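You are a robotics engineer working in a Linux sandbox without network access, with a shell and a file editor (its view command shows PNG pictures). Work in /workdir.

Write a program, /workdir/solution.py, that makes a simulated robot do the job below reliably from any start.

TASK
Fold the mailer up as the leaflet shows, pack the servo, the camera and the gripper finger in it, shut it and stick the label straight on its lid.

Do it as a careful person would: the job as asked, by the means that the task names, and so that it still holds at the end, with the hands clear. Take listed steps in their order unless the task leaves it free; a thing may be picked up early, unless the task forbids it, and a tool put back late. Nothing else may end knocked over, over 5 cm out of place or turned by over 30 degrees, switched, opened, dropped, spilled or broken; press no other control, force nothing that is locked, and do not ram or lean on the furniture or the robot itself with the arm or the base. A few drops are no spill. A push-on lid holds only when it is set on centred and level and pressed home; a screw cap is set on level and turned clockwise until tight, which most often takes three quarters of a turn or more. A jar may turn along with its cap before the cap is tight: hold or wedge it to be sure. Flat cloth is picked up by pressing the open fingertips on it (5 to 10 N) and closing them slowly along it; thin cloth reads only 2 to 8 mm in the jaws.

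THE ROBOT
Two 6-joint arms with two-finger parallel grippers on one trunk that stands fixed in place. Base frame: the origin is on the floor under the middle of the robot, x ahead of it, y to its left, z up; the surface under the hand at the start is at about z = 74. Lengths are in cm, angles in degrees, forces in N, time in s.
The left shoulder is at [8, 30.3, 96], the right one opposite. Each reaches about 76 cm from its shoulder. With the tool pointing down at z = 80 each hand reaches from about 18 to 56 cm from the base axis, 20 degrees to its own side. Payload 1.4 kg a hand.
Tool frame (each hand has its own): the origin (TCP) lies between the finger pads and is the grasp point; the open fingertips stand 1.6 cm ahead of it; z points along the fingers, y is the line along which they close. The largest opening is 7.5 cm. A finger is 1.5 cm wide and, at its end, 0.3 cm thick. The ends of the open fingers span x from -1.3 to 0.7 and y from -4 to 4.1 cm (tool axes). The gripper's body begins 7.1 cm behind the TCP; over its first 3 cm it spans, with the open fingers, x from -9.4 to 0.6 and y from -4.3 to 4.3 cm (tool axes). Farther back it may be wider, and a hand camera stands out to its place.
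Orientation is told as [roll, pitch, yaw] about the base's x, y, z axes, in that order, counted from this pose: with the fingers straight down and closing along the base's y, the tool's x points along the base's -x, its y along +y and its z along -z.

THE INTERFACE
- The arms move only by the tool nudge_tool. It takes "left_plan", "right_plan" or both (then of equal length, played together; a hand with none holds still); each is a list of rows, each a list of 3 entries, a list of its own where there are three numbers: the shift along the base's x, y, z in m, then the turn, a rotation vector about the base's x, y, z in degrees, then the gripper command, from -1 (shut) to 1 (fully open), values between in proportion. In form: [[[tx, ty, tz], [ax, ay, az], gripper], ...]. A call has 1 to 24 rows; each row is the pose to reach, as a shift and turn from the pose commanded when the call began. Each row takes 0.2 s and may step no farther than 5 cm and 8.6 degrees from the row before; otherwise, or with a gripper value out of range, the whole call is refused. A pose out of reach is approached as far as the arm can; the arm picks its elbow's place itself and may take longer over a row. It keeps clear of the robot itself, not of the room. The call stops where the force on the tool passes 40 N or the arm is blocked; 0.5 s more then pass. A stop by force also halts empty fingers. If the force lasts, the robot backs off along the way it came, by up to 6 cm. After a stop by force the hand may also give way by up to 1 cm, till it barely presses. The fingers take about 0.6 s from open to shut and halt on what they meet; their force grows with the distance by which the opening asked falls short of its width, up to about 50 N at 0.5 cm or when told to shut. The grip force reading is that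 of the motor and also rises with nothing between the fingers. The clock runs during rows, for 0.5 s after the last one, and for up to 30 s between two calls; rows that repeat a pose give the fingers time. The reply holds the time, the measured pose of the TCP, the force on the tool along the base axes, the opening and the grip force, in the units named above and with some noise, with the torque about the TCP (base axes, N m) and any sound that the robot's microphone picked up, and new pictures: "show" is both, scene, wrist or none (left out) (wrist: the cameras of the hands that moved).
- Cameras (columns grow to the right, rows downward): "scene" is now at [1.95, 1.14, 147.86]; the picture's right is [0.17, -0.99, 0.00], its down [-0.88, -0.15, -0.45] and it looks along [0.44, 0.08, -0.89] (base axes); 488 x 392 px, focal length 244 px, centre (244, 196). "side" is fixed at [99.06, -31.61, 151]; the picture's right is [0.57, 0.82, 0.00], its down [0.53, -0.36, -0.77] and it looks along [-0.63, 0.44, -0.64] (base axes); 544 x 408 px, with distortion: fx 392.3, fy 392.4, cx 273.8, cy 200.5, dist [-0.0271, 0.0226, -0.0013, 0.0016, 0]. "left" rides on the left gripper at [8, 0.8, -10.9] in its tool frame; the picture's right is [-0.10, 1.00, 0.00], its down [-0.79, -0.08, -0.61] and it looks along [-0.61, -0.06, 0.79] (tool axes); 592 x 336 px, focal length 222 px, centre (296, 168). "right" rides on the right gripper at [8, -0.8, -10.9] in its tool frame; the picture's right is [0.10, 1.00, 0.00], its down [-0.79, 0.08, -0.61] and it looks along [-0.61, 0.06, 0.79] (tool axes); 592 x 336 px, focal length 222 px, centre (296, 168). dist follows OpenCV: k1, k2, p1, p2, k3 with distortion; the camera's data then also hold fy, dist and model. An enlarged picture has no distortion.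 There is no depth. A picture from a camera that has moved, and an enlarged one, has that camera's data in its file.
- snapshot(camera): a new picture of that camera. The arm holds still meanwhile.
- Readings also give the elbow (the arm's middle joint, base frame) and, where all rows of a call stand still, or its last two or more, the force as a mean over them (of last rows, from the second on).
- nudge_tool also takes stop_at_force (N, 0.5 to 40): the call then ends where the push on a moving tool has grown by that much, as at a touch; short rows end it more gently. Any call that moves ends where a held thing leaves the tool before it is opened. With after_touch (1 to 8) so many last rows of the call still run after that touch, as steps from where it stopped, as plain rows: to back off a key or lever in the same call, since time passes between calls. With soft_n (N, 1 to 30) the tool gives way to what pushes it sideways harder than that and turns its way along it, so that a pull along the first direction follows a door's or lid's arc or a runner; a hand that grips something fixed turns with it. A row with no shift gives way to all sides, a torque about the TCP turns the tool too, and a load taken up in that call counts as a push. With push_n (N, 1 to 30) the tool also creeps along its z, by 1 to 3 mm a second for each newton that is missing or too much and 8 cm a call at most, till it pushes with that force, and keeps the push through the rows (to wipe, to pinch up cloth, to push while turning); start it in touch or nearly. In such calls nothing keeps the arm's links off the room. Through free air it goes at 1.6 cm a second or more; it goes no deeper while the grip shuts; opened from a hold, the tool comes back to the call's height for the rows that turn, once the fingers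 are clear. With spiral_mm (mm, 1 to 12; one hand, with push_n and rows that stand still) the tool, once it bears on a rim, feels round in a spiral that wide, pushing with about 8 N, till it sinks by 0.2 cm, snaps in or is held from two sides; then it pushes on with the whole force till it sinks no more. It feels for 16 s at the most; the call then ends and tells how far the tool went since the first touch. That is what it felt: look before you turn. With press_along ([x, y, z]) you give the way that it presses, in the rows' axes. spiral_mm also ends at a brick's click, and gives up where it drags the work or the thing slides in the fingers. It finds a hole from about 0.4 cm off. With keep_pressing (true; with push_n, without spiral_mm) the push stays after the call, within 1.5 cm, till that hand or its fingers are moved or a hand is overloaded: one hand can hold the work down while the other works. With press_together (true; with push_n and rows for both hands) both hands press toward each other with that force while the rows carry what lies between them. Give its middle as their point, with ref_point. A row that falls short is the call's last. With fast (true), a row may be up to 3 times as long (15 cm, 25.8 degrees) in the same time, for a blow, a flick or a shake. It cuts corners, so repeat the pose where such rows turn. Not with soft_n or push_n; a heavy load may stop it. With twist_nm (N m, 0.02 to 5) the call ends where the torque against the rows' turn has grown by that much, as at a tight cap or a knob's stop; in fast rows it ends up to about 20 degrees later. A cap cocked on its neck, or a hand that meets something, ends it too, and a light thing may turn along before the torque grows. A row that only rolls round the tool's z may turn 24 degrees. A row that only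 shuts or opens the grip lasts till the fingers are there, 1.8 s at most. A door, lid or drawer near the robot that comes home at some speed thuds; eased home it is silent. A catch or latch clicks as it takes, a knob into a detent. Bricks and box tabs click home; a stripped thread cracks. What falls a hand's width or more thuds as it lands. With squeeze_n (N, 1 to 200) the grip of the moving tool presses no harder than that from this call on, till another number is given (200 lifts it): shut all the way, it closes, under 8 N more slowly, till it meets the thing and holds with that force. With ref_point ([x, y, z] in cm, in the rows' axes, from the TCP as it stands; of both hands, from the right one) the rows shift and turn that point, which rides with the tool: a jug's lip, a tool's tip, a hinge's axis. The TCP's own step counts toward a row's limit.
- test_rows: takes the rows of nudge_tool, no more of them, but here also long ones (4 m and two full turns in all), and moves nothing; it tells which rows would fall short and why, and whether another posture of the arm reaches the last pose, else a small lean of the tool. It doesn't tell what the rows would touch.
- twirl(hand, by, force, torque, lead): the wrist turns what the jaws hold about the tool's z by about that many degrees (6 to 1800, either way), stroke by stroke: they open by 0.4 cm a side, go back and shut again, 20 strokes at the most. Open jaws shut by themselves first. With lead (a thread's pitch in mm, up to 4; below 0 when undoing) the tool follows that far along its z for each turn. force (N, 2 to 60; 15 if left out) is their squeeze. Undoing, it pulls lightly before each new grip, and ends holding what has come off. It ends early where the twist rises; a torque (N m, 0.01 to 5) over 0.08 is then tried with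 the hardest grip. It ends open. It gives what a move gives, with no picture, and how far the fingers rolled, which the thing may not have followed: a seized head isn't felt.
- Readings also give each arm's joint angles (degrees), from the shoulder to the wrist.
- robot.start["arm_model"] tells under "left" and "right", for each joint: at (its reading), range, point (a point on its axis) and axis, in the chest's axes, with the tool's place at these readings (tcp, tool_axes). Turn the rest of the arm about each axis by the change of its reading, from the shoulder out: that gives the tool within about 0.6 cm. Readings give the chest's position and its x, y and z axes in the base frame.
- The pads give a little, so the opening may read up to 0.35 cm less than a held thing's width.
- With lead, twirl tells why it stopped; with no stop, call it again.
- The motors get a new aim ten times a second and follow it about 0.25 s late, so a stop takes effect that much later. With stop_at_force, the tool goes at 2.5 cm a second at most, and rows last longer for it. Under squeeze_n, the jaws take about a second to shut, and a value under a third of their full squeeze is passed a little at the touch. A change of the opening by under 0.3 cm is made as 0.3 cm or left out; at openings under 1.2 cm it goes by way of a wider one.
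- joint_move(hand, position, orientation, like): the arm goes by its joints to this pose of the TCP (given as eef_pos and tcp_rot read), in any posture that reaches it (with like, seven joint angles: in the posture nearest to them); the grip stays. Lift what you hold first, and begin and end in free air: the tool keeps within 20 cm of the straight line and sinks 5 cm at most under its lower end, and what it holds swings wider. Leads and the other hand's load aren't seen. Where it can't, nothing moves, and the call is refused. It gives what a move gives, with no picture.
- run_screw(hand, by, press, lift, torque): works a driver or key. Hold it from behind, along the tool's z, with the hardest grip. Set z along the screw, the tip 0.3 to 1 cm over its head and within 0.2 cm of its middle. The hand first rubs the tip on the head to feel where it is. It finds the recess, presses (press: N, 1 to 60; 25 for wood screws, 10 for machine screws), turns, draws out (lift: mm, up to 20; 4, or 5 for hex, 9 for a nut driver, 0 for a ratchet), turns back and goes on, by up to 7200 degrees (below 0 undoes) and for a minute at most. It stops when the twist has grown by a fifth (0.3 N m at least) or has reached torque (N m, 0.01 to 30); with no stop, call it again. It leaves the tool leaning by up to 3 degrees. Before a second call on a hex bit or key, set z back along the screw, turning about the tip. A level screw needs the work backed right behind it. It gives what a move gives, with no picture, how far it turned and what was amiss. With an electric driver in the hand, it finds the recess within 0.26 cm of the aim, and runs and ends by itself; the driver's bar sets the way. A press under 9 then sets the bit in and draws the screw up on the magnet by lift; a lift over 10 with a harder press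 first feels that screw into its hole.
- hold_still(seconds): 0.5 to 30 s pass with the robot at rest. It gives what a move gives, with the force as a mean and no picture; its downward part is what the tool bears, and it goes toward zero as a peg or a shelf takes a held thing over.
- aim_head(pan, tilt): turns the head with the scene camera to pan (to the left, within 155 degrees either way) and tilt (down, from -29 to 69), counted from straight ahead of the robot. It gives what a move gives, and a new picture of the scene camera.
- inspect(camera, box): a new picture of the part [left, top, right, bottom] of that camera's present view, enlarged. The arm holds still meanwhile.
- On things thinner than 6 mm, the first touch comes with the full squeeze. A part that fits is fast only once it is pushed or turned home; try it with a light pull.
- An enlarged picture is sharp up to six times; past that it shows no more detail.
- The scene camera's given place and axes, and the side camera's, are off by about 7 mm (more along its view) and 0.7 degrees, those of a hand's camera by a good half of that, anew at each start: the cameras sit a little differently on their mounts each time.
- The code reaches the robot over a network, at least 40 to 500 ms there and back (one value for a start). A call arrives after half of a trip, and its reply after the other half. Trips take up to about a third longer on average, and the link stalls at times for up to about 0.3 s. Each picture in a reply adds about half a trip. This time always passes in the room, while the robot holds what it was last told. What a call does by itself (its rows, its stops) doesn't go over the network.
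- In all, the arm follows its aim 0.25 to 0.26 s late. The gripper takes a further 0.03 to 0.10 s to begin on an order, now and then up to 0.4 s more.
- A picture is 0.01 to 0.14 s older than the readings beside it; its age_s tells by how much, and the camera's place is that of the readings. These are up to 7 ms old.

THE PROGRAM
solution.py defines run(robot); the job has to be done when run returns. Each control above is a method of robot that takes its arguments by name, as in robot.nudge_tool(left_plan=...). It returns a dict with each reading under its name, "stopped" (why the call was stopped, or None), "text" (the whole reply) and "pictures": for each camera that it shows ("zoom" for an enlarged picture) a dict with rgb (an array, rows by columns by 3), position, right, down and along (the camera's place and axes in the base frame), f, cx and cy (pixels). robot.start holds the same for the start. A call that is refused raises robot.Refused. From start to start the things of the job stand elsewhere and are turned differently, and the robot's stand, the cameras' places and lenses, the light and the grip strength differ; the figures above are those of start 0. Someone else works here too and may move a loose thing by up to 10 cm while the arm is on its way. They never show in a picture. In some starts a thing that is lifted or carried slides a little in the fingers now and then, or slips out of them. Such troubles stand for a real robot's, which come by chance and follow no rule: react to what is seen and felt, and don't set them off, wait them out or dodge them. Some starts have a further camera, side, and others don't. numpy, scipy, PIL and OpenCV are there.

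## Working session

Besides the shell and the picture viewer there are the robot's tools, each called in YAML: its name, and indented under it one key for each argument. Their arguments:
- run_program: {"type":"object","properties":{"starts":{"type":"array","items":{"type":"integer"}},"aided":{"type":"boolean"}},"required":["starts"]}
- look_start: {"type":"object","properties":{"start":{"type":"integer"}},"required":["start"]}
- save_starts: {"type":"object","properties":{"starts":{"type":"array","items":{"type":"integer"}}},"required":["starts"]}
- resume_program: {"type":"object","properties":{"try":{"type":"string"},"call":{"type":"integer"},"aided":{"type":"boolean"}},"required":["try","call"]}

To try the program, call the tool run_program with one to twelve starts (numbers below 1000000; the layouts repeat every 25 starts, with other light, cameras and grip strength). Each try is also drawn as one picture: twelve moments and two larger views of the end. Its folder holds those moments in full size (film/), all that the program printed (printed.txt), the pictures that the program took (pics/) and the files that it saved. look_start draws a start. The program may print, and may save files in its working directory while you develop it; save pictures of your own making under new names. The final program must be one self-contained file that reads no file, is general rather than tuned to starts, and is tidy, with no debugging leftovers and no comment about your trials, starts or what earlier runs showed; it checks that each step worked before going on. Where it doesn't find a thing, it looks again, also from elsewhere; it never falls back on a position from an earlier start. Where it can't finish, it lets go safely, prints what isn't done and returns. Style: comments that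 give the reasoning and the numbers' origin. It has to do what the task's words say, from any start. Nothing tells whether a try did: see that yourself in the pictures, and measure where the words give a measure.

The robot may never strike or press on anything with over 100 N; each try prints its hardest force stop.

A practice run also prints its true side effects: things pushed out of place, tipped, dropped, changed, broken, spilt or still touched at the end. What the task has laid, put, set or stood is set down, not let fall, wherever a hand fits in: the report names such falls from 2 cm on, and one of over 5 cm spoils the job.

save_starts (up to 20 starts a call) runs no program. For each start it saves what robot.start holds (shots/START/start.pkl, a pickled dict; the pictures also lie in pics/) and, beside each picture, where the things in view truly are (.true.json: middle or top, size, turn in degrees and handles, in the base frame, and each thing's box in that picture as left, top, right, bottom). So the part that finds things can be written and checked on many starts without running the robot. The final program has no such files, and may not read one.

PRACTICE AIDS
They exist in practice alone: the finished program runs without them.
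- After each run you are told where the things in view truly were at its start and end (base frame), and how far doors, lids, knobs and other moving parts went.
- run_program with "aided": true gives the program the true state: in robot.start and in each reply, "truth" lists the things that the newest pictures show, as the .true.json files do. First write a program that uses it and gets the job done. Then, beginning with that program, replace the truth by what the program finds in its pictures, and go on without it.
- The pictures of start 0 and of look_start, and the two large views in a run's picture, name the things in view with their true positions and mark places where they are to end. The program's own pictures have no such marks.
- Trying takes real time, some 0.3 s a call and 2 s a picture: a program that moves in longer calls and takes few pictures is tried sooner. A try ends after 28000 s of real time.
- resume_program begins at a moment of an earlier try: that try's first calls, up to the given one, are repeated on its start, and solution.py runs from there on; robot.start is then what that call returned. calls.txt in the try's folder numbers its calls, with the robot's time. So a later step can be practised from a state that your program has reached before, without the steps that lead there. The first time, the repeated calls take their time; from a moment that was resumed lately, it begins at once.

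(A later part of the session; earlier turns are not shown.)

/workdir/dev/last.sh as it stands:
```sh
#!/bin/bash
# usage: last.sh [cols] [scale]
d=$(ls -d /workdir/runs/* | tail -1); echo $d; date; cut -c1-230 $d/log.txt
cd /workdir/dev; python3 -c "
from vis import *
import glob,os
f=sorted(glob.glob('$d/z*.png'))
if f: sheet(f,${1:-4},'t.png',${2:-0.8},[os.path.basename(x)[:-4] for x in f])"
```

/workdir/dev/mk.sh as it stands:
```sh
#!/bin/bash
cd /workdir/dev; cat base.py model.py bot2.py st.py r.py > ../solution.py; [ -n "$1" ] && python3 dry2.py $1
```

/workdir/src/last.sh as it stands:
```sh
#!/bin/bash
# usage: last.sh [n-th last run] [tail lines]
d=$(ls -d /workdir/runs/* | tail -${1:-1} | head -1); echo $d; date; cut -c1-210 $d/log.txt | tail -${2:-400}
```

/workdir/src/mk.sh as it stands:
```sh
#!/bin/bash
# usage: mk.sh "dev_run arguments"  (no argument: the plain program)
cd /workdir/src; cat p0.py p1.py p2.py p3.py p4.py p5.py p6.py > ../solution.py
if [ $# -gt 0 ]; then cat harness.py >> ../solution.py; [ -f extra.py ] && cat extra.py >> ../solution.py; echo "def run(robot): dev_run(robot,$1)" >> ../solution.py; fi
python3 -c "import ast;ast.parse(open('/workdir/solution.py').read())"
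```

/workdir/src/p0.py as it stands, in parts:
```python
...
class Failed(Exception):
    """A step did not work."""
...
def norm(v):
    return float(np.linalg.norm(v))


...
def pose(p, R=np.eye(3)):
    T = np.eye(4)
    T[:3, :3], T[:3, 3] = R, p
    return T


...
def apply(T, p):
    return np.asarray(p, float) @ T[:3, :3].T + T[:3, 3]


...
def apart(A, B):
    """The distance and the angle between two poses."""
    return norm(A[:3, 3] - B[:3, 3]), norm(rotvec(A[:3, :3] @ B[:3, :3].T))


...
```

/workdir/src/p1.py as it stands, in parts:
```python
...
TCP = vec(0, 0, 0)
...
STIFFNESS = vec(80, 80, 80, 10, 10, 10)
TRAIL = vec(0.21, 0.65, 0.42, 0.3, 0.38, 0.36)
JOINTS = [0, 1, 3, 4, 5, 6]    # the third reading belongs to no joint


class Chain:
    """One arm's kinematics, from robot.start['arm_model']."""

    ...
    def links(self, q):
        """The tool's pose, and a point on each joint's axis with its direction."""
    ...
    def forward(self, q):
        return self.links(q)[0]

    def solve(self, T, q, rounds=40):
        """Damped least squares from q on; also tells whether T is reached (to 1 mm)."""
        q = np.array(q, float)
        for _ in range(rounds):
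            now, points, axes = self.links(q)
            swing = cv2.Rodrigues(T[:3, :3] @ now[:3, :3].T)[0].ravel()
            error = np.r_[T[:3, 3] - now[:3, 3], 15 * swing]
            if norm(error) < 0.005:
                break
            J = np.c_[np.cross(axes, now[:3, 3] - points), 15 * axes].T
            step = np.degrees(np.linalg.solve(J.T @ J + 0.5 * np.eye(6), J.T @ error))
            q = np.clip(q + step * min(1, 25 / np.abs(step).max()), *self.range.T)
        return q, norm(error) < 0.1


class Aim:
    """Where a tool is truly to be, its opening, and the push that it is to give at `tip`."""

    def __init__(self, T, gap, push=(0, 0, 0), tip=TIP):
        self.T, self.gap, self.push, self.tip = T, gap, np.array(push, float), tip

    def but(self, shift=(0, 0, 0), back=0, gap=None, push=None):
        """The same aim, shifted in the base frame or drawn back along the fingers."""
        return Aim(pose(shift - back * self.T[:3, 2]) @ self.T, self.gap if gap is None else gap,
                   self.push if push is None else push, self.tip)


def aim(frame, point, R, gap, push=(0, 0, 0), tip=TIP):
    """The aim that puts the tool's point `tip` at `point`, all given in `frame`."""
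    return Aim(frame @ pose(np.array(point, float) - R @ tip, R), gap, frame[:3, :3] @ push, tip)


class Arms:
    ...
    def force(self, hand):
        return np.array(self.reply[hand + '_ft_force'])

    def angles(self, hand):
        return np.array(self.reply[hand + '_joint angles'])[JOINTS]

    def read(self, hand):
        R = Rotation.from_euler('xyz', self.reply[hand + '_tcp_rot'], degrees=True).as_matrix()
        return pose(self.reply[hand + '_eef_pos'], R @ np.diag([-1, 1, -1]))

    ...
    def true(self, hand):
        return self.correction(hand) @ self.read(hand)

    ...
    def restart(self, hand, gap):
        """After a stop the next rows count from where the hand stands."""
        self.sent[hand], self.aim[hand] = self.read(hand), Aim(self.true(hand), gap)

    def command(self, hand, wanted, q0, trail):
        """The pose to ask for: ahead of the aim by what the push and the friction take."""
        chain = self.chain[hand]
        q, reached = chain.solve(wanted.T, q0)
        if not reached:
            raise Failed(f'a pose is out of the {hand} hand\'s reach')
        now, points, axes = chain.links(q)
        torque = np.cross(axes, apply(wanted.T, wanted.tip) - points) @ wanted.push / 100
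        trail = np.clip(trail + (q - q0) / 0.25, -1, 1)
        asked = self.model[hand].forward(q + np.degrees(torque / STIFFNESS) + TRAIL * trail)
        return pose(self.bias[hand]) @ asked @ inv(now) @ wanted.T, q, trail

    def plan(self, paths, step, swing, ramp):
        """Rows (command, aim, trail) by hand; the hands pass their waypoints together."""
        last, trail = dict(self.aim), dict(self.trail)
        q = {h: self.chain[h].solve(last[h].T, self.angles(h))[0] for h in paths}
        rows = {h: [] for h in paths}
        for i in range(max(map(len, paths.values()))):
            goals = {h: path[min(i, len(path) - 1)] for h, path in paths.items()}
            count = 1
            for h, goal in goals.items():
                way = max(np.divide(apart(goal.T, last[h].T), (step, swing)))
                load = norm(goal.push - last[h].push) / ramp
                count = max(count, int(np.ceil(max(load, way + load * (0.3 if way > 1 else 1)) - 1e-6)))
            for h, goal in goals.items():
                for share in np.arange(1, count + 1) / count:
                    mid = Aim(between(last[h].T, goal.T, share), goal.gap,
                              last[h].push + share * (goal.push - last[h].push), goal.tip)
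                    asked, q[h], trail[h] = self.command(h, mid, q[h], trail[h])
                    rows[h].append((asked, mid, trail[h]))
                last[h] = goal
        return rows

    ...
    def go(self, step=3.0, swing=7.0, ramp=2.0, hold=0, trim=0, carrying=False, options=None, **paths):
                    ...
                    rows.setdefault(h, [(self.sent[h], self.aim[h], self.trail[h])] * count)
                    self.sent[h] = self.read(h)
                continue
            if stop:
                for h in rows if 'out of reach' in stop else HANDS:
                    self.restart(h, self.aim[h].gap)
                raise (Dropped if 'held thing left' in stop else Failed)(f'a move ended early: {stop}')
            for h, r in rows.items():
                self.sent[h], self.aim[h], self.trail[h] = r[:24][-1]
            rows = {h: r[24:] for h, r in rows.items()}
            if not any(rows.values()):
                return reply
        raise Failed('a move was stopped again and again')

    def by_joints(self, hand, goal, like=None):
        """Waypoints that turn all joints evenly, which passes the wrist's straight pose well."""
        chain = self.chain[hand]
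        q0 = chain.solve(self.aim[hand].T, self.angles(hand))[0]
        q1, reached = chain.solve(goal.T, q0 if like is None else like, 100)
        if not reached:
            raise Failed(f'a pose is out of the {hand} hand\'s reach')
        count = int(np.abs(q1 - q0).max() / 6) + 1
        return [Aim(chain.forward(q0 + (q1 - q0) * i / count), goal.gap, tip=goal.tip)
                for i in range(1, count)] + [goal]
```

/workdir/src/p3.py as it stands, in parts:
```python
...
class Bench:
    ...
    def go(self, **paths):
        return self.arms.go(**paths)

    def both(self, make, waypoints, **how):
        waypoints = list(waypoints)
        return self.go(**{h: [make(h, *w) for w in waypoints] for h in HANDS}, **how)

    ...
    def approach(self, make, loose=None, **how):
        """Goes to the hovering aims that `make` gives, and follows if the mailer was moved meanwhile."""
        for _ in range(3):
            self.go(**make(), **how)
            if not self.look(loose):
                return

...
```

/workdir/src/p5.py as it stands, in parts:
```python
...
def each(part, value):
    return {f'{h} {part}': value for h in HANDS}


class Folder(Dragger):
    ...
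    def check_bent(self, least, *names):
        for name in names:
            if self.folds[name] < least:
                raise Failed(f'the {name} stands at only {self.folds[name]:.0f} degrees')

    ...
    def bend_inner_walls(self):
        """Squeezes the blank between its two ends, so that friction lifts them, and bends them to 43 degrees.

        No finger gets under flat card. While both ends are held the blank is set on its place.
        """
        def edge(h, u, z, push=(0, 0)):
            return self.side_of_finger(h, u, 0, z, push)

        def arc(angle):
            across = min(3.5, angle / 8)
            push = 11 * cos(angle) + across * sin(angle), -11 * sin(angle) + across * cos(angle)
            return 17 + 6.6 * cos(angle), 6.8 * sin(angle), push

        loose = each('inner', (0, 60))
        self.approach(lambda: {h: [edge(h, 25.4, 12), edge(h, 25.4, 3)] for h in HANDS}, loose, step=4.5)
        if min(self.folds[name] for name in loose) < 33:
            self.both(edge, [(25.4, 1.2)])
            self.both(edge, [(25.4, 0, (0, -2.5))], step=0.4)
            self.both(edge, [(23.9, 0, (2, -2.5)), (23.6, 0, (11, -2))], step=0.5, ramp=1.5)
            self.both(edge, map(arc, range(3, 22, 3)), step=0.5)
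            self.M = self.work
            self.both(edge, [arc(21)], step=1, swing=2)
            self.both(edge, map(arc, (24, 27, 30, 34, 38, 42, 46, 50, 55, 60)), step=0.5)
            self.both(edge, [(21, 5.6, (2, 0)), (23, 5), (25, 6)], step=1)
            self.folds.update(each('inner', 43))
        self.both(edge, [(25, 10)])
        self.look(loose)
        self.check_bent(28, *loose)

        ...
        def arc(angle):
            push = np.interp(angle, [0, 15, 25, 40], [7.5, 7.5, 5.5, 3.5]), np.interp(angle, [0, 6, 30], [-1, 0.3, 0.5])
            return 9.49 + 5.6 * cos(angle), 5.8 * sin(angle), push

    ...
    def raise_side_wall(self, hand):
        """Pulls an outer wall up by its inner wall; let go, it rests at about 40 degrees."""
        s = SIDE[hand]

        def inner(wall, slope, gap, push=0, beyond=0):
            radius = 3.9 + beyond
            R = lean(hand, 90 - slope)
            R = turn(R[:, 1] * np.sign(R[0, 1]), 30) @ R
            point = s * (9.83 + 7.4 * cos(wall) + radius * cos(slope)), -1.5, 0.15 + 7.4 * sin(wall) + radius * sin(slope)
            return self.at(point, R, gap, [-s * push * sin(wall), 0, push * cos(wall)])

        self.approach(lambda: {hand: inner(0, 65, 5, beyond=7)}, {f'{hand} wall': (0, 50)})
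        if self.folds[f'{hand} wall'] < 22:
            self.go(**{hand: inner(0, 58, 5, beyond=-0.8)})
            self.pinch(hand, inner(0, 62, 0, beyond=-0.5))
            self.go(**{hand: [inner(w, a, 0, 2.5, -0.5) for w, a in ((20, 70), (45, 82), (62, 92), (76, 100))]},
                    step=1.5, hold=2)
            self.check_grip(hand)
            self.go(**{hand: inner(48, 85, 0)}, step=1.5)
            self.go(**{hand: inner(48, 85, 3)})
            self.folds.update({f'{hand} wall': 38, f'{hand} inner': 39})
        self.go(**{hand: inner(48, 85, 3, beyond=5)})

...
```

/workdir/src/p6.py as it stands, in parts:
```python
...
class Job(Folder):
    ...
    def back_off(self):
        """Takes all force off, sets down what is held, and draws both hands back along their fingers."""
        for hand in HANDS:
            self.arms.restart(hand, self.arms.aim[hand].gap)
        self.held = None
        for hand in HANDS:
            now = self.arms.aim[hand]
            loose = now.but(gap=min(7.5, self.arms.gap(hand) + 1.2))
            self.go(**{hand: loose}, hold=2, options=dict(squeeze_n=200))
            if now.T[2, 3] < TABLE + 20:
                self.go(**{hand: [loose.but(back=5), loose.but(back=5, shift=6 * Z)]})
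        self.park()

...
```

run_program:
  starts: [9]

```text
start 9: the program crashed; ended at 20 s after 10 calls; force stops 0; side effects: spares box is still touched; picture: runs/067_start9/film.png
truly, at the start (base frame, cm): mailer middle [41.5, -2.2, 74.1], turned -100.0 degrees; servo middle [28.5, 40.4, 74.9], turned 28.0 degrees; mailer inside top [41.9, -2.3, 74.3], turned -100.0 degrees; camera middle [27.8, 25.1, 74.9], turned 112.0 degrees; gripper finger middle [45.3, 44.8, 74.9], turned 16.0 degrees; label middle [33.0, -38.2, 81.5], turned -105.0 degrees; mailer left front ear middle [34.4, 11.6, 74.1], turned to -0.0 degrees (shut 90.0, open 0.0); label feeder middle [37.1, -39.3, 77.7], turned -105.0 degrees; mailer left inner wall middle [45.2, 18.1, 74.1], turned to 0.0 degrees (shut 90.0, open 0.0); mailer left wall top middle [44.5, 14.5, 74.1], turned to 0.0 degrees (shut 90.0, open 0.0); mailer left outer wall middle [43.9, 10.8, 74.1], turned to 0.0 degrees (shut 90.0, open 0.0); mailer front wall middle [32.1, -0.5, 74.1], turned to 0.0 degrees (shut 90.0, open 0.0); mailer left back ear middle [53.0, 8.2, 74.1], turned to 0.0 degrees (shut 90.0, open 0.0); mailer right inner wall middle [37.8, -22.5, 74.1], turned to 0.0 degrees (shut 90.0, open 0.0); mailer right wall top middle [38.5, -18.9, 74.1], turned to 0.0 degrees (shut 90.0, open 0.0); mailer back wall middle [50.9, -3.9, 74.1], turned to -0.0 degrees (shut 90.0, open 0.0)
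truly, at the end (base frame, cm): mailer middle [41.6, -2.1, 74.1], turned -100.0 degrees; servo middle [28.5, 40.4, 74.9], turned 28.0 degrees; mailer inside top [42.0, -2.2, 74.3], turned -100.0 degrees; camera middle [27.8, 25.1, 74.9], turned 112.0 degrees; gripper finger middle [45.3, 44.8, 74.9], turned 16.0 degrees; label middle [33.0, -38.2, 81.5], turned -105.0 degrees; mailer front wall middle [32.3, -0.4, 74.2], turned to 0.0 degrees (shut 90.0, open 0.0); mailer left outer wall middle [44.0, 10.9, 74.2], turned to 0.0 degrees (shut 90.0, open 0.0); mailer left front ear middle [34.6, 11.6, 74.2], turned to 0.0 degrees (shut 90.0, open 0.0); mailer back wall middle [51.0, -3.9, 74.2], turned to 0.1 degrees (shut 90.0, open 0.0); mailer left wall top middle [44.7, 14.6, 74.2], turned to -0.0 degrees (shut 90.0, open 0.0); mailer left back ear middle [53.1, 8.2, 74.2], turned to 0.0 degrees (shut 90.0, open 0.0); mailer right front ear middle [30.1, -12.5, 74.2], turned to 0.0 degrees (shut 90.0, open 0.0); mailer right outer wall middle [39.2, -15.2, 74.2], turned to 0.0 degrees (shut 90.0, open 0.0); mailer left inner wall middle [45.4, 18.2, 74.2], turned to -0.0 degrees (shut 90.0, open 0.0); mailer right back ear middle [48.7, -15.9, 74.2], turned to 0.0 degrees (shut 90.0, open 0.0)
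truly, parts that move: mailer left front ear turns from 90 (shut) to 0 (open) degrees: -0 at the start, -0 to -0 on the way, 0 at the end; mailer left inner wall turns from 90 (shut) to 0 (open) degrees: 0 at the start, 0 to 0 on the way, -0 at the end; mailer left wall top turns from 90 (shut) to 0 (open) degrees: 0 at the start, 0 to 0 on the way, -0 at the end; mailer left outer wall turns from 90 (shut) to 0 (open) degrees: 0 at the start, 0 to 0 on the way, 0 at the end; mailer front wall turns from 90 (shut) to 0 (open) degrees: 0 at the start, 0 to 0 on the way, 0 at the end; mailer left back ear turns from 90 (shut) to 0 (open) degrees: 0 at the start, 0 to 0 on the way, 0 at the end; mailer right inner wall turns from 90 (shut) to 0 (open) degrees: 0 at the start, 0 to 0 on the way, 0 at the end; mailer right wall top turns from 90 (shut) to 0 (open) degrees: 0 at the start, 0 to 0 on the way, 0 at the end
Traceback (most recent call last):
  File "solution.py", line 1897, in run
    A.go(left=[P(10),P(1)]); A.go(left=P(.3,26),ramp=4)
                             ~~~~^^^^^^^^^^^^^^^^^^^^^^
  File "solution.py", line 332, in go
    raise (Dropped if 'held thing left' in stop else Failed)(f'a move ended early: {stop}')
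<run_path>.Failed: a move ended early: stopped in row 7 (left hand): the arm was blocked (hand on something outside); the commanded pose is now the measured one
```

```bash
d=$(ls -d /workdir/runs/* | tail -1); cut -c1-400 $d/log.txt | grep -v "^left_\|^right_\|^chest\|^head"
```

```text
1 _go  l[-39.9,-15.2,26.0] e[0.1,-0.2,0] F[0,0,-1] g00 r[36.1,-14.8,26.1] e[0.1,0.2,0.1] F[1,1,1] g00  
42 0 29 [ 0.2  8.5  4.   3.  18.4 -4.8] [12.8 22.9] [-1.5  1.1 30.6]  None
42 0 31 [ 0.1  8.9  4.3  3.2 19.7 -5. ] [13.7 24.8] [-3.4  2.  33.3]  None
42 0 33 [ 0.1  9.5  4.7  3.5 21.1 -5.3] [14.6 26.5] [-2.1  1.7 34.6]  None
a move ended early: stopped in row 2 (left hand): the arm was blocked; the commanded pose is now the measured one
```

```bash
cd /workdir; cat > solution.py <<'E'
def run(robot):
    print(robot.start.get('stopped'), [l for l in robot.start['text'].split('\n') if not l.startswith(('right_','chest','head','truth'))])
E
sed -n 25,30p runs/066_start9/calls.txt
```

```text
25 34.0 s nudge_tool
26 35.1 s nudge_tool
27 36.1 s nudge_tool
28 37.7 s nudge_tool
29 38.8 s nudge_tool
30 39.9 s nudge_tool
```

resume_program:
  try: "066_start9"
  call: 28
  aided: true

```text
start 9: the program ran to its end; ended at 38 s after 0 calls; force stops 0; side effects: spares box is still touched; picture: runs/068_start9/film.png
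truly, at the start (base frame, cm): mailer middle [41.5, -2.2, 74.1], turned -100.0 degrees; servo middle [28.5, 40.4, 74.9], turned 28.0 degrees; mailer inside top [41.9, -2.3, 74.3], turned -100.0 degrees; camera middle [27.8, 25.1, 74.9], turned 112.0 degrees; gripper finger middle [45.3, 44.8, 74.9], turned 16.0 degrees; label middle [33.0, -38.2, 81.5], turned -105.0 degrees; mailer left front ear middle [34.4, 11.6, 74.1], turned to -0.0 degrees (shut 90.0, open 0.0); label feeder middle [37.1, -39.3, 77.7], turned -105.0 degrees; mailer left inner wall middle [45.2, 18.1, 74.1], turned to 0.0 degrees (shut 90.0, open 0.0); mailer left wall top middle [44.5, 14.5, 74.1], turned to 0.0 degrees (shut 90.0, open 0.0); mailer left outer wall middle [43.9, 10.8, 74.1], turned to 0.0 degrees (shut 90.0, open 0.0); mailer front wall middle [32.1, -0.5, 74.1], turned to 0.0 degrees (shut 90.0, open 0.0); mailer left back ear middle [53.0, 8.2, 74.1], turned to 0.0 degrees (shut 90.0, open 0.0); mailer right inner wall middle [37.8, -22.5, 74.1], turned to 0.0 degrees (shut 90.0, open 0.0); mailer right wall top middle [38.5, -18.9, 74.1], turned to 0.0 degrees (shut 90.0, open 0.0); mailer back wall middle [50.9, -3.9, 74.1], turned to -0.0 degrees (shut 90.0, open 0.0)
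truly, at the end (base frame, cm): mailer middle [41.6, -2.4, 74.1], turned -100.0 degrees; servo middle [28.5, 40.4, 74.9], turned 28.0 degrees; mailer inside top [42.0, -2.4, 74.3], turned -100.0 degrees; camera middle [27.8, 25.1, 74.9], turned 112.0 degrees; gripper finger middle [45.3, 44.8, 74.9], turned 16.0 degrees; label middle [33.0, -38.2, 81.5], turned -105.0 degrees; mailer front wall middle [32.3, -0.6, 74.2], turned to 0.0 degrees (shut 90.0, open 0.0); mailer left outer wall middle [44.0, 10.7, 74.2], turned to 0.1 degrees (shut 90.0, open 0.0); mailer left front ear middle [34.6, 11.4, 74.2], turned to 0.0 degrees (shut 90.0, open 0.0); mailer left wall top middle [44.7, 14.4, 74.2], turned to -0.0 degrees (shut 90.0, open 0.0); mailer back wall middle [51.0, -4.1, 74.1], turned to -0.0 degrees (shut 90.0, open 0.0); mailer left back ear middle [53.1, 8.0, 74.2], turned to 0.0 degrees (shut 90.0, open 0.0); mailer left inner wall middle [45.3, 18.0, 74.2], turned to -0.0 degrees (shut 90.0, open 0.0); mailer right front ear middle [30.2, -12.7, 74.2], turned to 0.0 degrees (shut 90.0, open 0.0); mailer right outer wall middle [39.2, -15.4, 74.2], turned to 0.3 degrees (shut 90.0, open 0.0); mailer right back ear middle [48.7, -16.1, 74.2], turned to 0.0 degrees (shut 90.0, open 0.0)
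truly, parts that move: mailer left front ear turns from 90 (shut) to 0 (open) degrees: -0 at the start, -0 to -0 on the way, 0 at the end; mailer left inner wall turns from 90 (shut) to 0 (open) degrees: 0 at the start, 0 to 0 on the way, -0 at the end; mailer left wall top turns from 90 (shut) to 0 (open) degrees: 0 at the start, 0 to 0 on the way, -0 at the end; mailer left outer wall turns from 90 (shut) to 0 (open) degrees: 0 at the start, 0 to 0.1 on the way, 0.1 at the end; mailer front wall turns from 90 (shut) to 0 (open) degrees: 0 at the start, 0 to 0 on the way, 0 at the end; mailer left back ear turns from 90 (shut) to 0 (open) degrees: 0 at the start, 0 to 0 on the way, 0 at the end; mailer right inner wall turns from 90 (shut) to 0 (open) degrees: 0 at the start, 0 to 0 on the way, 0 at the end; mailer right wall top turns from 90 (shut) to 0 (open) degrees: 0 at the start, 0 to 0 on the way, 0 at the end
None ['t: 37.7', 'left_eef_pos: [39.52, 3.53, 75.5]', 'left_tcp_rot: [-43.4, 2.3, 0.0]', 'left_ft_force: [0.9, -0.9, 3.3]', 'left_wrist_torque: [-0.04, 0.05, 0.02]', 'left_finger_gap: 0.0', 'left_grip_force: 37.7', 'left_joint angles: [21.4, 49.5, 0.0, 101.9, 11.5, 49.4, 28.6]', 'left_elbow: [26.61, 21.89, 113.11]', "left joints allow a turn about the tool's z of: [150.0, -90.0]", 'stops so far: 1']
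```

```bash
cd /workdir/src; python3 - <<'E'
import re
s=open('p1.py').read()
a=s.index("    def solve(self, T, q, rounds=40):"); b=s.index("class Aim:")
s=s[:a]+'''    def solve(self, T, q, rounds=40, tip=TCP, lever=15):
        """Damped least squares from q on, with a turn counted as the shift that it gives at `lever`.

        Also tells whether T is reached, to 1 mm.
        """
        low, high = (self.range + RESERVE).T
        q = np.clip(q, low, high)
        for _ in range(rounds):
            now, points, axes = self.links(q)
            swing = cv2.Rodrigues(T[:3, :3] @ now[:3, :3].T)[0].ravel()
            error = np.r_[apply(T, tip) - apply(now, tip), lever * swing]
            J = np.c_[np.cross(axes, apply(now, tip) - points), lever * axes].T
            for _ in range(3):
                step = np.degrees(np.linalg.solve(J.T @ J + 0.5 * np.eye(6), J.T @ error))
                stuck = (q <= low) & (step < 0) | (q >= high) & (step > 0)
                if not stuck.any():
                    break
                J[:, stuck] = 0
            q = np.clip(q + step * 25 / max(25, np.abs(step).max()), low, high)
            if np.abs(step).max() < 0.02:
                break
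        return q, norm(error) < 0.1

    def nearest(self, T, q, tip):
        """Joint angles for T; at the end of its reach the tool leans about `tip` as little as it must."""
        q, reached = self.solve(T, q, tip=tip)
        if not reached:
            q = self.solve(T, q, tip=tip, lever=1.5)[0]
            off, angle = apart(self.forward(q) @ pose(tip), T @ pose(tip))
            if off > 0.3 or angle > 22:
                raise Failed('a pose is out of reach')
        return q


'''+s[b:]
s=s.replace('''JOINTS = [0, 1, 3, 4, 5, 6]    # the third reading belongs to no joint
''','''JOINTS = [0, 1, 3, 4, 5, 6]    # the third reading belongs to no joint
# Each joint keeps this far from its ends, and the elbow from being stretched straight.
RESERVE = np.array([(4, -4), (4, -4), (20, -4), (4, -4), (4, -4), (4, -4)])
MOST_LAG = 8.3    # the robot takes an arm for blocked when a large joint lags by 10 degrees
''')
a=s.index("        chain = self.chain[hand]\n        q, reached = chain.solve(wanted.T, q0)"); b=s.index("    def plan(self")
s=s[:a]+'''        chain = self.chain[hand]
        q = chain.nearest(pose(self.bias[hand]) @ wanted.T, q0, wanted.tip)
        now, points, axes = chain.links(q)
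        torque = np.cross(axes, apply(now, wanted.tip) - points) @ wanted.push / 100
        lag = np.degrees(torque / STIFFNESS)
        lag *= MOST_LAG / max(MOST_LAG, *np.abs(lag[:3]))
        trail = np.clip(trail + (q - q0) / 0.25, -1, 1)
        return self.model[hand].forward(np.clip(q + lag + TRAIL * trail, *(chain.range + RESERVE / 2).T)), q, trail

'''+s[b:]
s=s.replace('''        q = {h: self.chain[h].solve(last[h].T, self.angles(h))[0] for h in paths}
''','''        q = {h: self.chain[h].solve(last[h].T, self.angles(h), tip=last[h].tip, lever=1.5)[0] for h in paths}
''')
s=s.replace('''                self.sent[h], self.aim[h], self.trail[h] = r[:24][-1]
''','''                self.sent[h], self.aim[h], self.trail[h] = r[:24][-1]
                # So far from its command a hand bears 12 N or more, unless the robot has backed it off.
                if apart(self.sent[h], self.read(h))[0] > 7 and norm(self.force(h)) < 6:
                    self.restart(h, self.aim[h].gap)
                    raise Failed(f'the {h} hand was overloaded')
''')
s=s.replace('''        q1, reached = chain.solve(goal.T, q0 if like is None else like, 100)
        if not reached:
            raise Failed(f'a pose is out of the {hand} hand\\'s reach')
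''','''        q1 = chain.nearest(goal.T, q0 if like is None else like, goal.tip)
''')
open('p1.py','w').write(s)
s=open('p5.py').read()
s=s.replace('-26 * Z','-20 * Z')
open('p5.py','w').write(s)
s=open('p6.py').read()
s=s.replace('''            self.arms.restart(hand, self.arms.aim[hand].gap)
''','''            self.arms.aim[hand] = Aim(self.arms.true(hand), self.arms.aim[hand].gap)
''')
open('p6.py','w').write(s)
E
grep -n "by_joints" -A9 p1.py | tail -12; time python3 dry.py [9,16,5] -q
```

```text
238:    def by_joints(self, hand, goal, like=None):
239-        """Waypoints that turn all joints evenly, which passes the wrist's straight pose well."""
240-        chain = self.chain[hand]
241-        q0 = chain.solve(self.aim[hand].T, self.angles(hand))[0]
242-        q1 = chain.nearest(goal.T, q0 if like is None else like, goal.tip)
243-        count = int(np.abs(q1 - q0).max() / 6) + 1
244-        return [Aim(chain.forward(q0 + (q1 - q0) * i / count), goal.gap, tip=goal.tip)
245-                for i in range(1, count)] + [goal]
246-
#### layout 9
   stroke [  41.5   -2.2 -100. ] -> [ 38.5  -3.  -90. ]
   take servo (0, -5)
   aside servo [28.5 40.4 28. ] -> [33. 40.  0.]
   take servo (0, 22, -1.2)
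   take camera (180, 22, -1.2)
   take gripper finger (0, 20, -1.6)
   ok 242 407 work [ 38.5  -3.  -90. ]
#### layout 16
   take camera (180, 20)
   aside camera [ 39.4  15.8 131. ] -> [ 39.5  28.  180. ]
   stroke [  47.6  -10.9 -113. ] -> [ 47.  -0. -90.]
   take servo (0, 22, -1.2)
   take camera (180, 22, -1.2)
   take gripper finger (0, 20, -1.6)
   ok 240 403 work [ 47.   0. -90.]
#### layout 5
   take gripper finger (0, 20)
   aside gripper finger [40.7 37.7  2. ] -> [41. 42.  0.]
   stroke [  34.2    8.1 -110. ] -> [ 38.5   9.  -90. ]
   take servo (0, 22, -1.2)
   take camera (0, 33)
   aside camera [ 57.5  30.6 -30. ] -> [57. 30.  0.]
   take camera (0, 22, -1.2)
   take gripper finger (0, 20, -1.6)
   ok 252 421 work [ 38.5   9.  -90. ]
real	0m19.990s
user	0m19.803s
sys	0m0.172s
```

```bash
cd /workdir/src; python3 - <<'E'
s=open('p1.py').read()
s=s.replace('''= r[:24][-1]
                # So far''','''= r[:24][-1]
            for h in rows:
                # So far''')
open('p1.py','w').write(s)
E
./mk.sh "resume=('065_start9',5)"; cat > dry_all.sh <<'E'
#!/bin/bash
cd /workdir/src; nice python3 dry.py "${1:-range(25)}" ${2--q} > /tmp/dall.txt 2>&1
E
chmod +x dry_all.sh; (./dry_all.sh &)
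```

```text
(no output)
```

resume_program:
  try: "065_start9"
  call: 45
  aided: true

```text
start 9: the program ran to its end; ended at 200 s after 59 calls; force stops 0; side effects: spares box left back ear is still touched; spares box left front ear is still touched; picture: runs/069_start9/film.png
truly, at the start (base frame, cm): mailer middle [41.5, -2.2, 74.1], turned -100.0 degrees; servo middle [28.5, 40.4, 74.9], turned 28.0 degrees; mailer inside top [41.9, -2.3, 74.3], turned -100.0 degrees; camera middle [27.8, 25.1, 74.9], turned 112.0 degrees; gripper finger middle [45.3, 44.8, 74.9], turned 16.0 degrees; label middle [33.0, -38.2, 81.5], turned -105.0 degrees; mailer left front ear middle [34.4, 11.6, 74.1], turned to -0.0 degrees (shut 90.0, open 0.0); label feeder middle [37.1, -39.3, 77.7], turned -105.0 degrees; mailer left inner wall middle [45.2, 18.1, 74.1], turned to 0.0 degrees (shut 90.0, open 0.0); mailer left wall top middle [44.5, 14.5, 74.1], turned to 0.0 degrees (shut 90.0, open 0.0); mailer left outer wall middle [43.9, 10.8, 74.1], turned to 0.0 degrees (shut 90.0, open 0.0); mailer front wall middle [32.1, -0.5, 74.1], turned to 0.0 degrees (shut 90.0, open 0.0); mailer left back ear middle [53.0, 8.2, 74.1], turned to 0.0 degrees (shut 90.0, open 0.0); mailer right inner wall middle [37.8, -22.5, 74.1], turned to 0.0 degrees (shut 90.0, open 0.0); mailer right wall top middle [38.5, -18.9, 74.1], turned to 0.0 degrees (shut 90.0, open 0.0); mailer back wall middle [50.9, -3.9, 74.1], turned to -0.0 degrees (shut 90.0, open 0.0)
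truly, at the end (base frame, cm): mailer middle [39.5, -1.5, 74.2], turned -92.0 degrees; servo middle [28.5, 40.4, 74.9], turned 28.0 degrees; mailer inside top [39.9, -1.5, 74.4], turned -92.0 degrees; camera middle [27.8, 25.1, 74.9], turned 112.0 degrees; gripper finger middle [45.3, 44.8, 74.9], turned 16.0 degrees; label middle [33.0, -38.2, 81.5], turned -105.0 degrees; mailer left back ear middle [43.2, 7.8, 77.6], turned to 91.8 degrees (shut 90.0, open 0.0); mailer right inner wall middle [39.0, -21.8, 75.7], turned to 26.6 degrees (shut 90.0, open 0.0); mailer left outer wall middle [39.9, 11.8, 74.3], turned to 0.4 degrees (shut 90.0, open 0.0); mailer right wall top middle [39.1, -18.5, 74.2], turned to -1.5 degrees (shut 90.0, open 0.0); mailer left front ear middle [35.5, 8.0, 78.0], turned to 92.9 degrees (shut 90.0, open 0.0); mailer right outer wall middle [39.2, -14.7, 74.2], turned to 0.1 degrees (shut 90.0, open 0.0); mailer left wall top middle [40.0, 15.5, 74.3], turned to 0.8 degrees (shut 90.0, open 0.0); mailer right front ear middle [34.9, -10.8, 78.0], turned to 91.9 degrees (shut 90.0, open 0.0); mailer back wall middle [45.7, -1.7, 77.7], turned to 89.2 degrees (shut 90.0, open 0.0); mailer left inner wall middle [40.0, 18.3, 76.5], turned to 40.5 degrees (shut 90.0, open 0.0)
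truly, parts that move: mailer left front ear turns from 90 (shut) to 0 (open) degrees: -0 at the start, -18.2 to 172 on the way, 92.9 at the end; mailer left inner wall turns from 90 (shut) to 0 (open) degrees: 0 at the start, 0 to 81.2 on the way, 40.5 at the end; mailer left wall top turns from 90 (shut) to 0 (open) degrees: 0 at the start, 0 to 10.7 on the way, 0.8 at the end; mailer left outer wall turns from 90 (shut) to 0 (open) degrees: 0 at the start, 0 to 0.4 on the way, 0.4 at the end; mailer front wall turns from 90 (shut) to 0 (open) degrees: 0 at the start, 0 to 143.4 on the way, 75.8 at the end; mailer left back ear turns from 90 (shut) to 0 (open) degrees: 0 at the start, 0 to 172 on the way, 91.8 at the end; mailer right inner wall turns from 90 (shut) to 0 (open) degrees: 0 at the start, 0 to 66.3 on the way, 26.6 at the end; mailer right wall top turns from 90 (shut) to 0 (open) degrees: 0 at the start, -4.7 to 9.4 on the way, -1.5 at the end
STOP Failed('the right hand has no card between its fingers')
```

```bash
/workdir/src/last.sh
```

```text
/workdir/runs/069_start9
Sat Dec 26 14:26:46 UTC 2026
=== 5 raising the front wall call 45 t 0 14:22:06
46 _go  l[-2.7,2.9,9.7] e[-0.2,-0.1,-0.3] F[1,3,-1] g00 r[2.2,-13.0,12.1] e[0,0,0.1] F[-3,1,0] g2.00  MAI(39.7,-2.0,0.1,-90) SER(28.5,40.4,0.9,28) CAM(27.8,25.1,0.9,112) GRI(45.3,44.8,0.9,16) LAB(33.0,-38.2,7.5
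47 LOOK [ 39.1  -2.  -90.3] err [-0.6  0.  -0.3] n 161  {'F': 1}
48 _go  l[-2.6,3.1,1.5] e[-0.1,0.1,0] F[-1,0,0] g00 r[2.4,-14.4,1.1] e[0.2,-0.2,-0.1] F[0,0,1] g2.00  
49 _go  l[-2.9,3.0,0.2] e[-0.4,0,0] F[-2,-1,22] g00 r[2.4,-14.4,0.2] e[0.2,-0.2,0.2] F[0,-1,7] g2.00  Lbe=95 
50 _go  l[-3.1,2.3,0.1] e[-0.6,-0.7,-0.2] F[-2,10,23] g00 r[2.2,-12.2,0.3] e[0,0.6,0.3] F[-1,-14,4] g2.13  
51 _go  l[-3.0,2.4,0.1] e[-0.5,-0.6,-0.2] F[-2,8,22] g00 r[2.3,-11.8,2.6] e[0.1,0.4,-0.1] F[1,-12,-2] g2.10  F=20 
52 _go  l[-2.9,3.0,0.2] e[-0.4,0,-0.1] F[-2,0,24] g00 r[2.5,-14.0,1.9] e[0.3,0.2,-0.1] F[0,-1,0] g2.00  F=4 
53 _go  l[-2.9,3.0,0.2] e[-0.4,0,-0.1] F[-1,1,23] g00 r[2.4,-13.6,0.2] e[0.2,0.1,0.2] F[0,-2,7] g00  
54 _go  l[-3.0,2.6,0.1] e[-0.5,-0.4,-0.2] F[-3,3,23] g00 r[2.3,-11.6,3.5] e[0.1,-1.2,-0.3] F[0,-7,-3] g00  F=33 
55 _go  l[-3.0,2.6,0.1] e[-0.5,-0.4,-0.2] F[-2,1,23] g00 r[4.1,-1.4,4.0] e[-0.4,0.3,0.5] F[1,-6,9] g00  F=143 Rfe=-18 Lfe=-18 
56 _go  l[-2.9,3.0,0.2] e[-0.4,0,0] F[0,0,23] g00 r[2.5,-8.9,5.1] e[0.1,0,0.1] F[1,0,0] g00  F=76 Rfe=-6 Lfe=-6 
57 _go  l[-2.3,2.9,10] e[0.2,-0.1,0] F[-1,-1,0] g00 r[8.9,-10.1,12.2] e[-0.1,-0.1,0.2] F[0,1,0] g00  Lbe=92 
58 LOOK [ 39.2  -2.  -90.1] err [-0.5  0.1 -0.1] n 159  {'F': 77}
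=== 6 folding the right front ear call 58 t 117 14:23:08
59 _go  l[-8.7,-8.4,11.8] e[-0.1,0,0.1] F[0,1,0] g4.51 r[18.6,-10.8,11.4] e[-0.1,0,0] F[-1,1,0] g00  Ri=36 
60 LOOK [ 39.2  -2.1 -90. ] err [-0.5  0.   0. ] n 166  
61 _go  l[-6.3,-7.2,5.0] e[-0.3,-0.1,-0.3] F[-1,0,1] g4.51  
62 _go  l[-6.1,-7.1,5.2] e[-0.1,0.1,-0.2] F[-2,-2,-1] g0.22  F=79 
63 _go  l[-6.3,-7.2,5.2] e[-0.3,0,-0.2] F[1,2,0] g0.22 r[18.7,-10.7,11.4] e[0,0.1,0] F[0,1,0] g00  MAI(39.0,-1.9,0.2,-90) 
64 _go  l[-6.3,-7.7,5.0] e[-0.3,-0.6,-0.3] F[-1,1,10] g0.22  
65 LOOK [ 38.1  -1.8 -88.8] err [-0.6 -0.   0.2] n 177  
66 _go  l[-6.3,-7.3,5.0] e[-0.3,-0.2,-0.3] F[0,1,8] g0.22 r[13.4,-9.6,3.0] e[0,-0.4,-0.1] F[1,-1,0] g00  
68 _go  l[-6.3,-7.2,5.1] e[-0.3,0,-0.3] F[-1,-1,10] g0.23 r[5.9,-5.4,3.6] e[0.2,-0.3,-0.2] F[0,3,0] g00  MAI(39.0,-1.5,0.2,-87) Rfe=172 
69 _go  l[-6.4,-7.3,5.0] e[-0.4,-0.1,-0.3] F[1,1,10] g0.23 r[10.3,-2.9,4.2] e[-0.1,-0.1,-0.1] F[0,1,-1] g00  Rfe=93 
70 _go  l[-6.2,-7.4,5.4] e[-0.2,-0.2,0] F[1,1,-2] g0.22 r[15.3,-3.6,12.0] e[-0.1,0.1,0] F[-1,0,0] g00  
71 _go  l[-6.2,-7.4,5.3] e[-0.2,-0.2,0] F[0,0,-1] g2.52  MAI(38.6,-1.6,0.2,-87) F=76 
72 _go  l[-8.6,-8.5,11.3] e[0,-0.1,-0.4] F[1,1,0] g2.52  
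=== 7 folding the left front ear call 72 t 145 14:24:17
73 _go  l[-18.5,-10.7,11.7] e[0.2,0.1,0.3] F[2,1,-1] g00 r[8.6,-8.4,11.7] e[0,0,0] F[0,0,0] g4.47  
74 LOOK [ 38.1  -1.6 -87.4] err [-0.5  0.  -0.4] n 163  
75 _go  r[6.0,-7.4,5.6] e[0,-0.3,0.2] F[2,-1,0] g4.47  
76 _go  r[5.9,-7.2,5.5] e[-0.1,-0.1,0.2] F[0,-1,0] g0.24  F=79 
77 _go  l[-18.7,-10.9,11.3] e[0,-0.1,-0.1] F[0,-1,0] g00 r[5.9,-7.1,5.5] e[-0.1,0,0.2] F[0,-1,1] g0.24  MAI(39.2,-1.8,0.2,-90) 
78 _go  r[6.0,-7.3,5.3] e[0,-0.1,0] F[0,-2,18] g0.24  
79 LOOK [ 38.7  -1.8 -89.7] err [-0.5  0.   0.3] n 172  
80 _go  l[-13.4,-9.2,3.0] e[0,0,-0.1] F[0,-1,1] g00 r[6.2,-7.5,5.3] e[0.2,-0.3,0] F[1,-3,14] g0.24  
82 _go  l[-5.9,-5.2,3.7] e[-0.1,-0.1,-0.2] F[0,2,0] g00 r[6.1,-7.2,5.4] e[0.1,0,0] F[2,-4,15] g0.24  MAI(39.6,-2.0,0.2,-92) Lfe=172 
83 _go  l[-10.3,-2.9,4.2] e[0.1,0,-0.1] F[1,1,-1] g00 r[6.0,-7.3,5.3] e[0,-0.2,0] F[0,-1,17] g0.23  Lfe=94 
84 _go  l[-15.4,-3.7,11.9] e[0,0,-0.2] F[0,1,-1] g00 r[6.0,-7.1,5.5] e[0,0.1,0.1] F[1,-2,1] g0.23  
85 _go  r[5.9,-7.0,5.4] e[-0.1,0.2,0.1] F[1,0,1] g2.53  F=76 
86 _go  r[8.6,-8.3,11.9] e[0,0.1,0.2] F[0,0,-1] g2.53  
=== 8 folding the right side call 86 t 171 14:25:08
87 _go  l[-19.0,-3.1,14.0] e[0,-0.1,0] F[1,0,-1] g3.50 r[19.0,-3.0,13.7] e[0,0,-0.3] F[1,-2,-1] g3.53  
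88 LOOK [ 39.   -1.9 -91. ] err [-0.6  0.  -0. ] n 280  {'B': 0}
89 _go  r[9.3,8.9,9.1] e[-0.1,0.1,-0.1] F[2,-3,1] g3.53  
90 LOOK [ 39.   -1.9 -91. ] err [-0.6  0.  -0. ] n 262  
91 _go  r[9.0,9.7,4.3] e[-0.4,0.2,0] F[2,-5,0] g3.53  
92 _go  r[9.2,9.7,4.4] e[-0.3,0.2,0.1] F[1,-3,0] g0.21  MAI(39.6,-1.3,0.2,-91) 
93 _go  r[9.4,5.6,5.3] e[0,-0.2,-0.1] F[0,2,4] g0.21  B=41 
94 _go  l[-9.6,5.0,10.6] e[-0.1,-0.2,0.2] F[-2,-3,0] g3.50  
95 _go  l[-9.5,5.6,5.6] e[0,-0.2,0.1] F[0,-3,0] g3.50  
96 _go  l[-9.8,5.7,5.7] e[-0.4,-0.2,0.2] F[0,-2,1] g0.21  
97 _go  l[-9.8,5.6,5.6] e[-0.3,-0.2,0.1] F[0,2,6] g0.21 r[9.8,5.4,5.1] e[0.4,-0.5,-0.4] F[0,0,0] g3.01  
98 _go  r[18.9,-3.1,14.3] e[-0.1,-0.1,0.3] F[-1,0,0] g3.51  
99 _go  l[-9.9,1.5,3.2] e[-0.4,-0.4,-0.1] F[-2,-2,13] g0.21  MAI(39.4,-1.7,0.3,-92,t1) B=89 
100 _go  l[-9.9,1.4,3.1] e[-0.4,-0.5,-0.2] F[-2,1,17] g0.21  
101 _go  r[21.9,-1.5,10.3] e[0,0,0.2] F[1,1,0] g5.00  
102 LOOK [ 38.9  -1.7 -92.2] err [-0.5 -0.  -0.2] n 167  {'Ro': -1}
103 _go  r[18.8,-1.3,2.9] e[-0.1,0.2,0.1] F[0,1,2] g5.00  Rt=-5 Ri=12 
104 _go  r[18.6,-1.4,3.2] e[-0.2,0.1,0.1] F[0,0,0] g00  Rt=-2 Ri=27 
FAILED Failed('the right hand has no card between its fingers')

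STATE Lbe=92 B=89 F=76 Lo=0 Rbe=90 Lt=1 Rfe=92 Lfe=93 Li=40 lid=-0 Ro=0 Rt=-2 Ri=27 Rw=0 Lw=0
```

```bash
cd /workdir/src; python3 - <<'E'
s=open('p5.py').read()
old=s[s.index("        if min(self.folds[name] for name in loose) < 33:\n"):s.index("        self.both(edge, [(25, 10)])")]
new='''        if min(self.folds[name] for name in loose) < 8:
            self.both(edge, [(25.4, 1.2)])
            self.both(edge, [(25.4, 0, (0, -2.5))], step=0.4)
            self.both(edge, [(23.9, 0, (2, -2.5)), (23.6, 0, (11, -2))], step=0.5, ramp=1.5)
            self.both(edge, map(arc, range(3, 22, 3)), step=0.5)
            self.M = self.work
            self.both(edge, [arc(21)], step=1, swing=2)
            self.both(edge, map(arc, (24, 27, 30, 34, 38, 42, 46, 50)), step=0.5)
            self.both(edge, [(22.3, 4.6, (2, 0)), (25.4, 4)], step=1)
        # Squeezed in a row, one wall bends more than the other: pushed from behind, both come out alike.
        self.both(edge, [(25.4, 0.4), (23.6, 0.5, (1.5, 0)), (22.6, 2.4, (2.5, 0.5)), (20.6, 3.8, (3, 0.5)),
                         (18.2, 4.4, (3, 0))], step=1, hold=1)
        self.both(edge, [(20.5, 4.4, (1.5, 0)), (23, 4), (25, 5)], step=1.5)
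        self.folds.update(each('inner', 43))
'''
s=s.replace(old,new)
s=s.replace("self.check_bent(28, *loose)","self.check_bent(32, *loose)")
s=s.replace('''        self.approach(lambda: {hand: inner(0, 65, 5, beyond=7)}, {f'{hand} wall': (0, 50)})
        if self.folds[f'{hand} wall'] < 22:
            self.go(**{hand: inner(0, 58, 5, beyond=-0.8)})
''','''        # The lower finger comes down 2 cm beyond the inner wall's edge, and then goes under it.
        outward = s * self.M[:3, 0]
        self.approach(lambda: {hand: inner(0, 65, 5, beyond=7).but(2.5 * outward)}, {f'{hand} wall': (0, 50)})
        if self.folds[f'{hand} wall'] < 22:
            self.go(**{hand: [inner(0, 60, 5).but(3 * outward), inner(0, 58, 5, beyond=-0.8)]}, step=2)
''')
open('p5.py','w').write(s)
E
./mk.sh "resume=('069_start9',8)"; grep -v "take\|stroke" /tmp/dall.txt | cut -c1-150
```

```text
#### layout 0
   ok 229 391 work [ 38.5   2.  -90. ]
#### layout 1
   aside servo [ 35.4  14.1 149. ] -> [ 49.  24. 180.]
   ok 240 408 work [ 38.5   1.  -90. ]
#### layout 2
   ok 234 409 work [ 45.5  -2.  -90. ]
#### layout 3
   ok 230 400 work [ 38.5  -2.  -90. ]
#### layout 4
   aside gripper finger [  38.4   17.7 -131. ] -> [ 39.  28. 180.]
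   aside gripper finger [ 39.  28. 180.] -> [ 39.  28. 180.]
   aside gripper finger [ 39.  28. 180.] -> [ 39.  28. 180.]
   aside gripper finger [ 39.  28. 180.] -> [ 39.  28. 180.]
   aside gripper finger [ 39.  28. 180.] -> [ 39.  28. 180.]
   aside gripper finger [ 39.  28. 180.] -> [ 39.  28. 180.]
   aside gripper finger [ 39.  28. 180.] -> [ 39.  28. 180.]
   aside gripper finger [ 39.  28. 180.] -> [ 39.  28. 180.]
   aside gripper finger [ 39.  28. 180.] -> [ 39.  28. 180.]
   aside gripper finger [ 39.  28. 180.] -> [ 39.  28. 180.]
   aside gripper finger [ 39.  28. 180.] -> [ 39.  28. 180.]
   aside gripper finger [ 39.  28. 180.] -> [ 39.  28. 180.]
   aside gripper finger [ 39.  28. 180.] -> [ 39.  28. 180.]
   aside gripper finger [ 39.  28. 180.] -> [ 39.  28. 180.]
   FAILED laying the blank straight the blank does not come to the work place [] 
#### layout 5
   aside gripper finger [40.7 37.7  2. ] -> [41. 42.  0.]
   aside camera [ 57.5  30.6 -30. ] -> [57. 30.  0.]
   ok 252 421 work [ 38.5   9.  -90. ]
#### layout 6
   aside camera [48.5 21.3 25. ] -> [49. 24.  0.]
   aside servo [ 30.7  17.1 -54. ] -> [33. 36.  0.]
   ok 252 421 work [ 38.5  -4.  -90. ]
#### layout 7
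   aside servo [ 44.   19.6 101. ] -> [ 39.  34. 180.]
   ok 241 408 work [ 38.5  -1.  -90. ]
#### layout 8
   aside camera [44.5 23.9 -2. ] -> [43. 30.  0.]
   aside servo [ 39.2  15.8 118. ] -> [ 49.  20. 180.]
   aside gripper finger [52.7 11.8 35. ] -> [55. 14.  0.]
   FAILED packing the gripper finger there is no way to move the gripper finger aside [] 
#### layout 9
   aside servo [28.5 40.4 28. ] -> [33. 40.  0.]
   ok 242 407 work [ 38.5  -3.  -90. ]
#### layout 10
   ok 229 395 work [ 38.5   6.  -90. ]
#### layout 11
   aside servo [ 38.5  22.  145. ] -> [ 41.  30. 180.]
   aside camera [47.9 11.9 33. ] -> [49. 24.  0.]
   aside gripper finger [ 20.4  11.2 -14. ] -> [33. 28.  0.]
   ok 264 435 work [ 38.5  -4.  -90. ]
#### layout 12
   aside servo [ 50.3  18.3 139. ] -> [ 49.  22. 180.]
   ok 245 418 work [ 38.5  -4.  -90. ]
#### layout 13
   aside camera [ 37.2  29.1 -50. ] -> [39. 32.  0.]
   aside servo [27.7 30.7 35. ] -> [33. 26.  0.]
   ok 257 430 work [ 38.5  -2.  -90. ]
#### layout 14
   ok 229 393 work [ 42.5   0.  -90. ]
#### layout 15
   aside camera [ 55.5   6.6 122. ] -> [ 53.  16. 180.]
   aside servo [30.5 35.8  7. ] -> [33. 36.  0.]
   FAILED packing the camera there is no way to move the camera aside [] 
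#### layout 16
   aside camera [ 39.4  15.8 131. ] -> [ 39.5  28.  180. ]
   ok 240 403 work [ 47.   0. -90.]
#### layout 17
   aside camera [ 45.5  13.7 113. ] -> [ 51.  16. 180.]
   aside servo [  28.2   13.5 -163. ] -> [ 31.  26. 180.]
   FAILED packing the camera there is no way to move the camera aside [] 
#### layout 18
   aside camera [  36.4   23.  -147. ] -> [ 37.  30. 180.]
   FAILED packing the servo there is no way to move the servo aside [] 
#### layout 19
   aside gripper finger [  47.3   25.9 -160. ] -> [ 47.  28. 180.]
   FAILED packing the servo there is no way to move the servo aside [] 
#### layout 20
   ok 229 392 work [ 40.5   2.  -90. ]
#### layout 21
   aside camera [44.2 28.8 86. ] -> [43. 30.  0.]
   aside gripper finger [34.3 21.2 70. ] -> [37. 36.  0.]
   FAILED packing the servo there is no way to move the servo aside [] 
#### layout 22
   aside servo [ 52.9  26.8 112. ] -> [ 53.5  34.  180. ]
   ok 244 419 work [ 41.   9. -90.]
#### layout 23
   aside servo [ 25.9  39.  161. ] -> [ 31.  38. 180.]
   ok 241 409 work [ 38.5   8.  -90. ]
#### layout 24
   ok 230 392 work [ 40.  -2. -90.]
```

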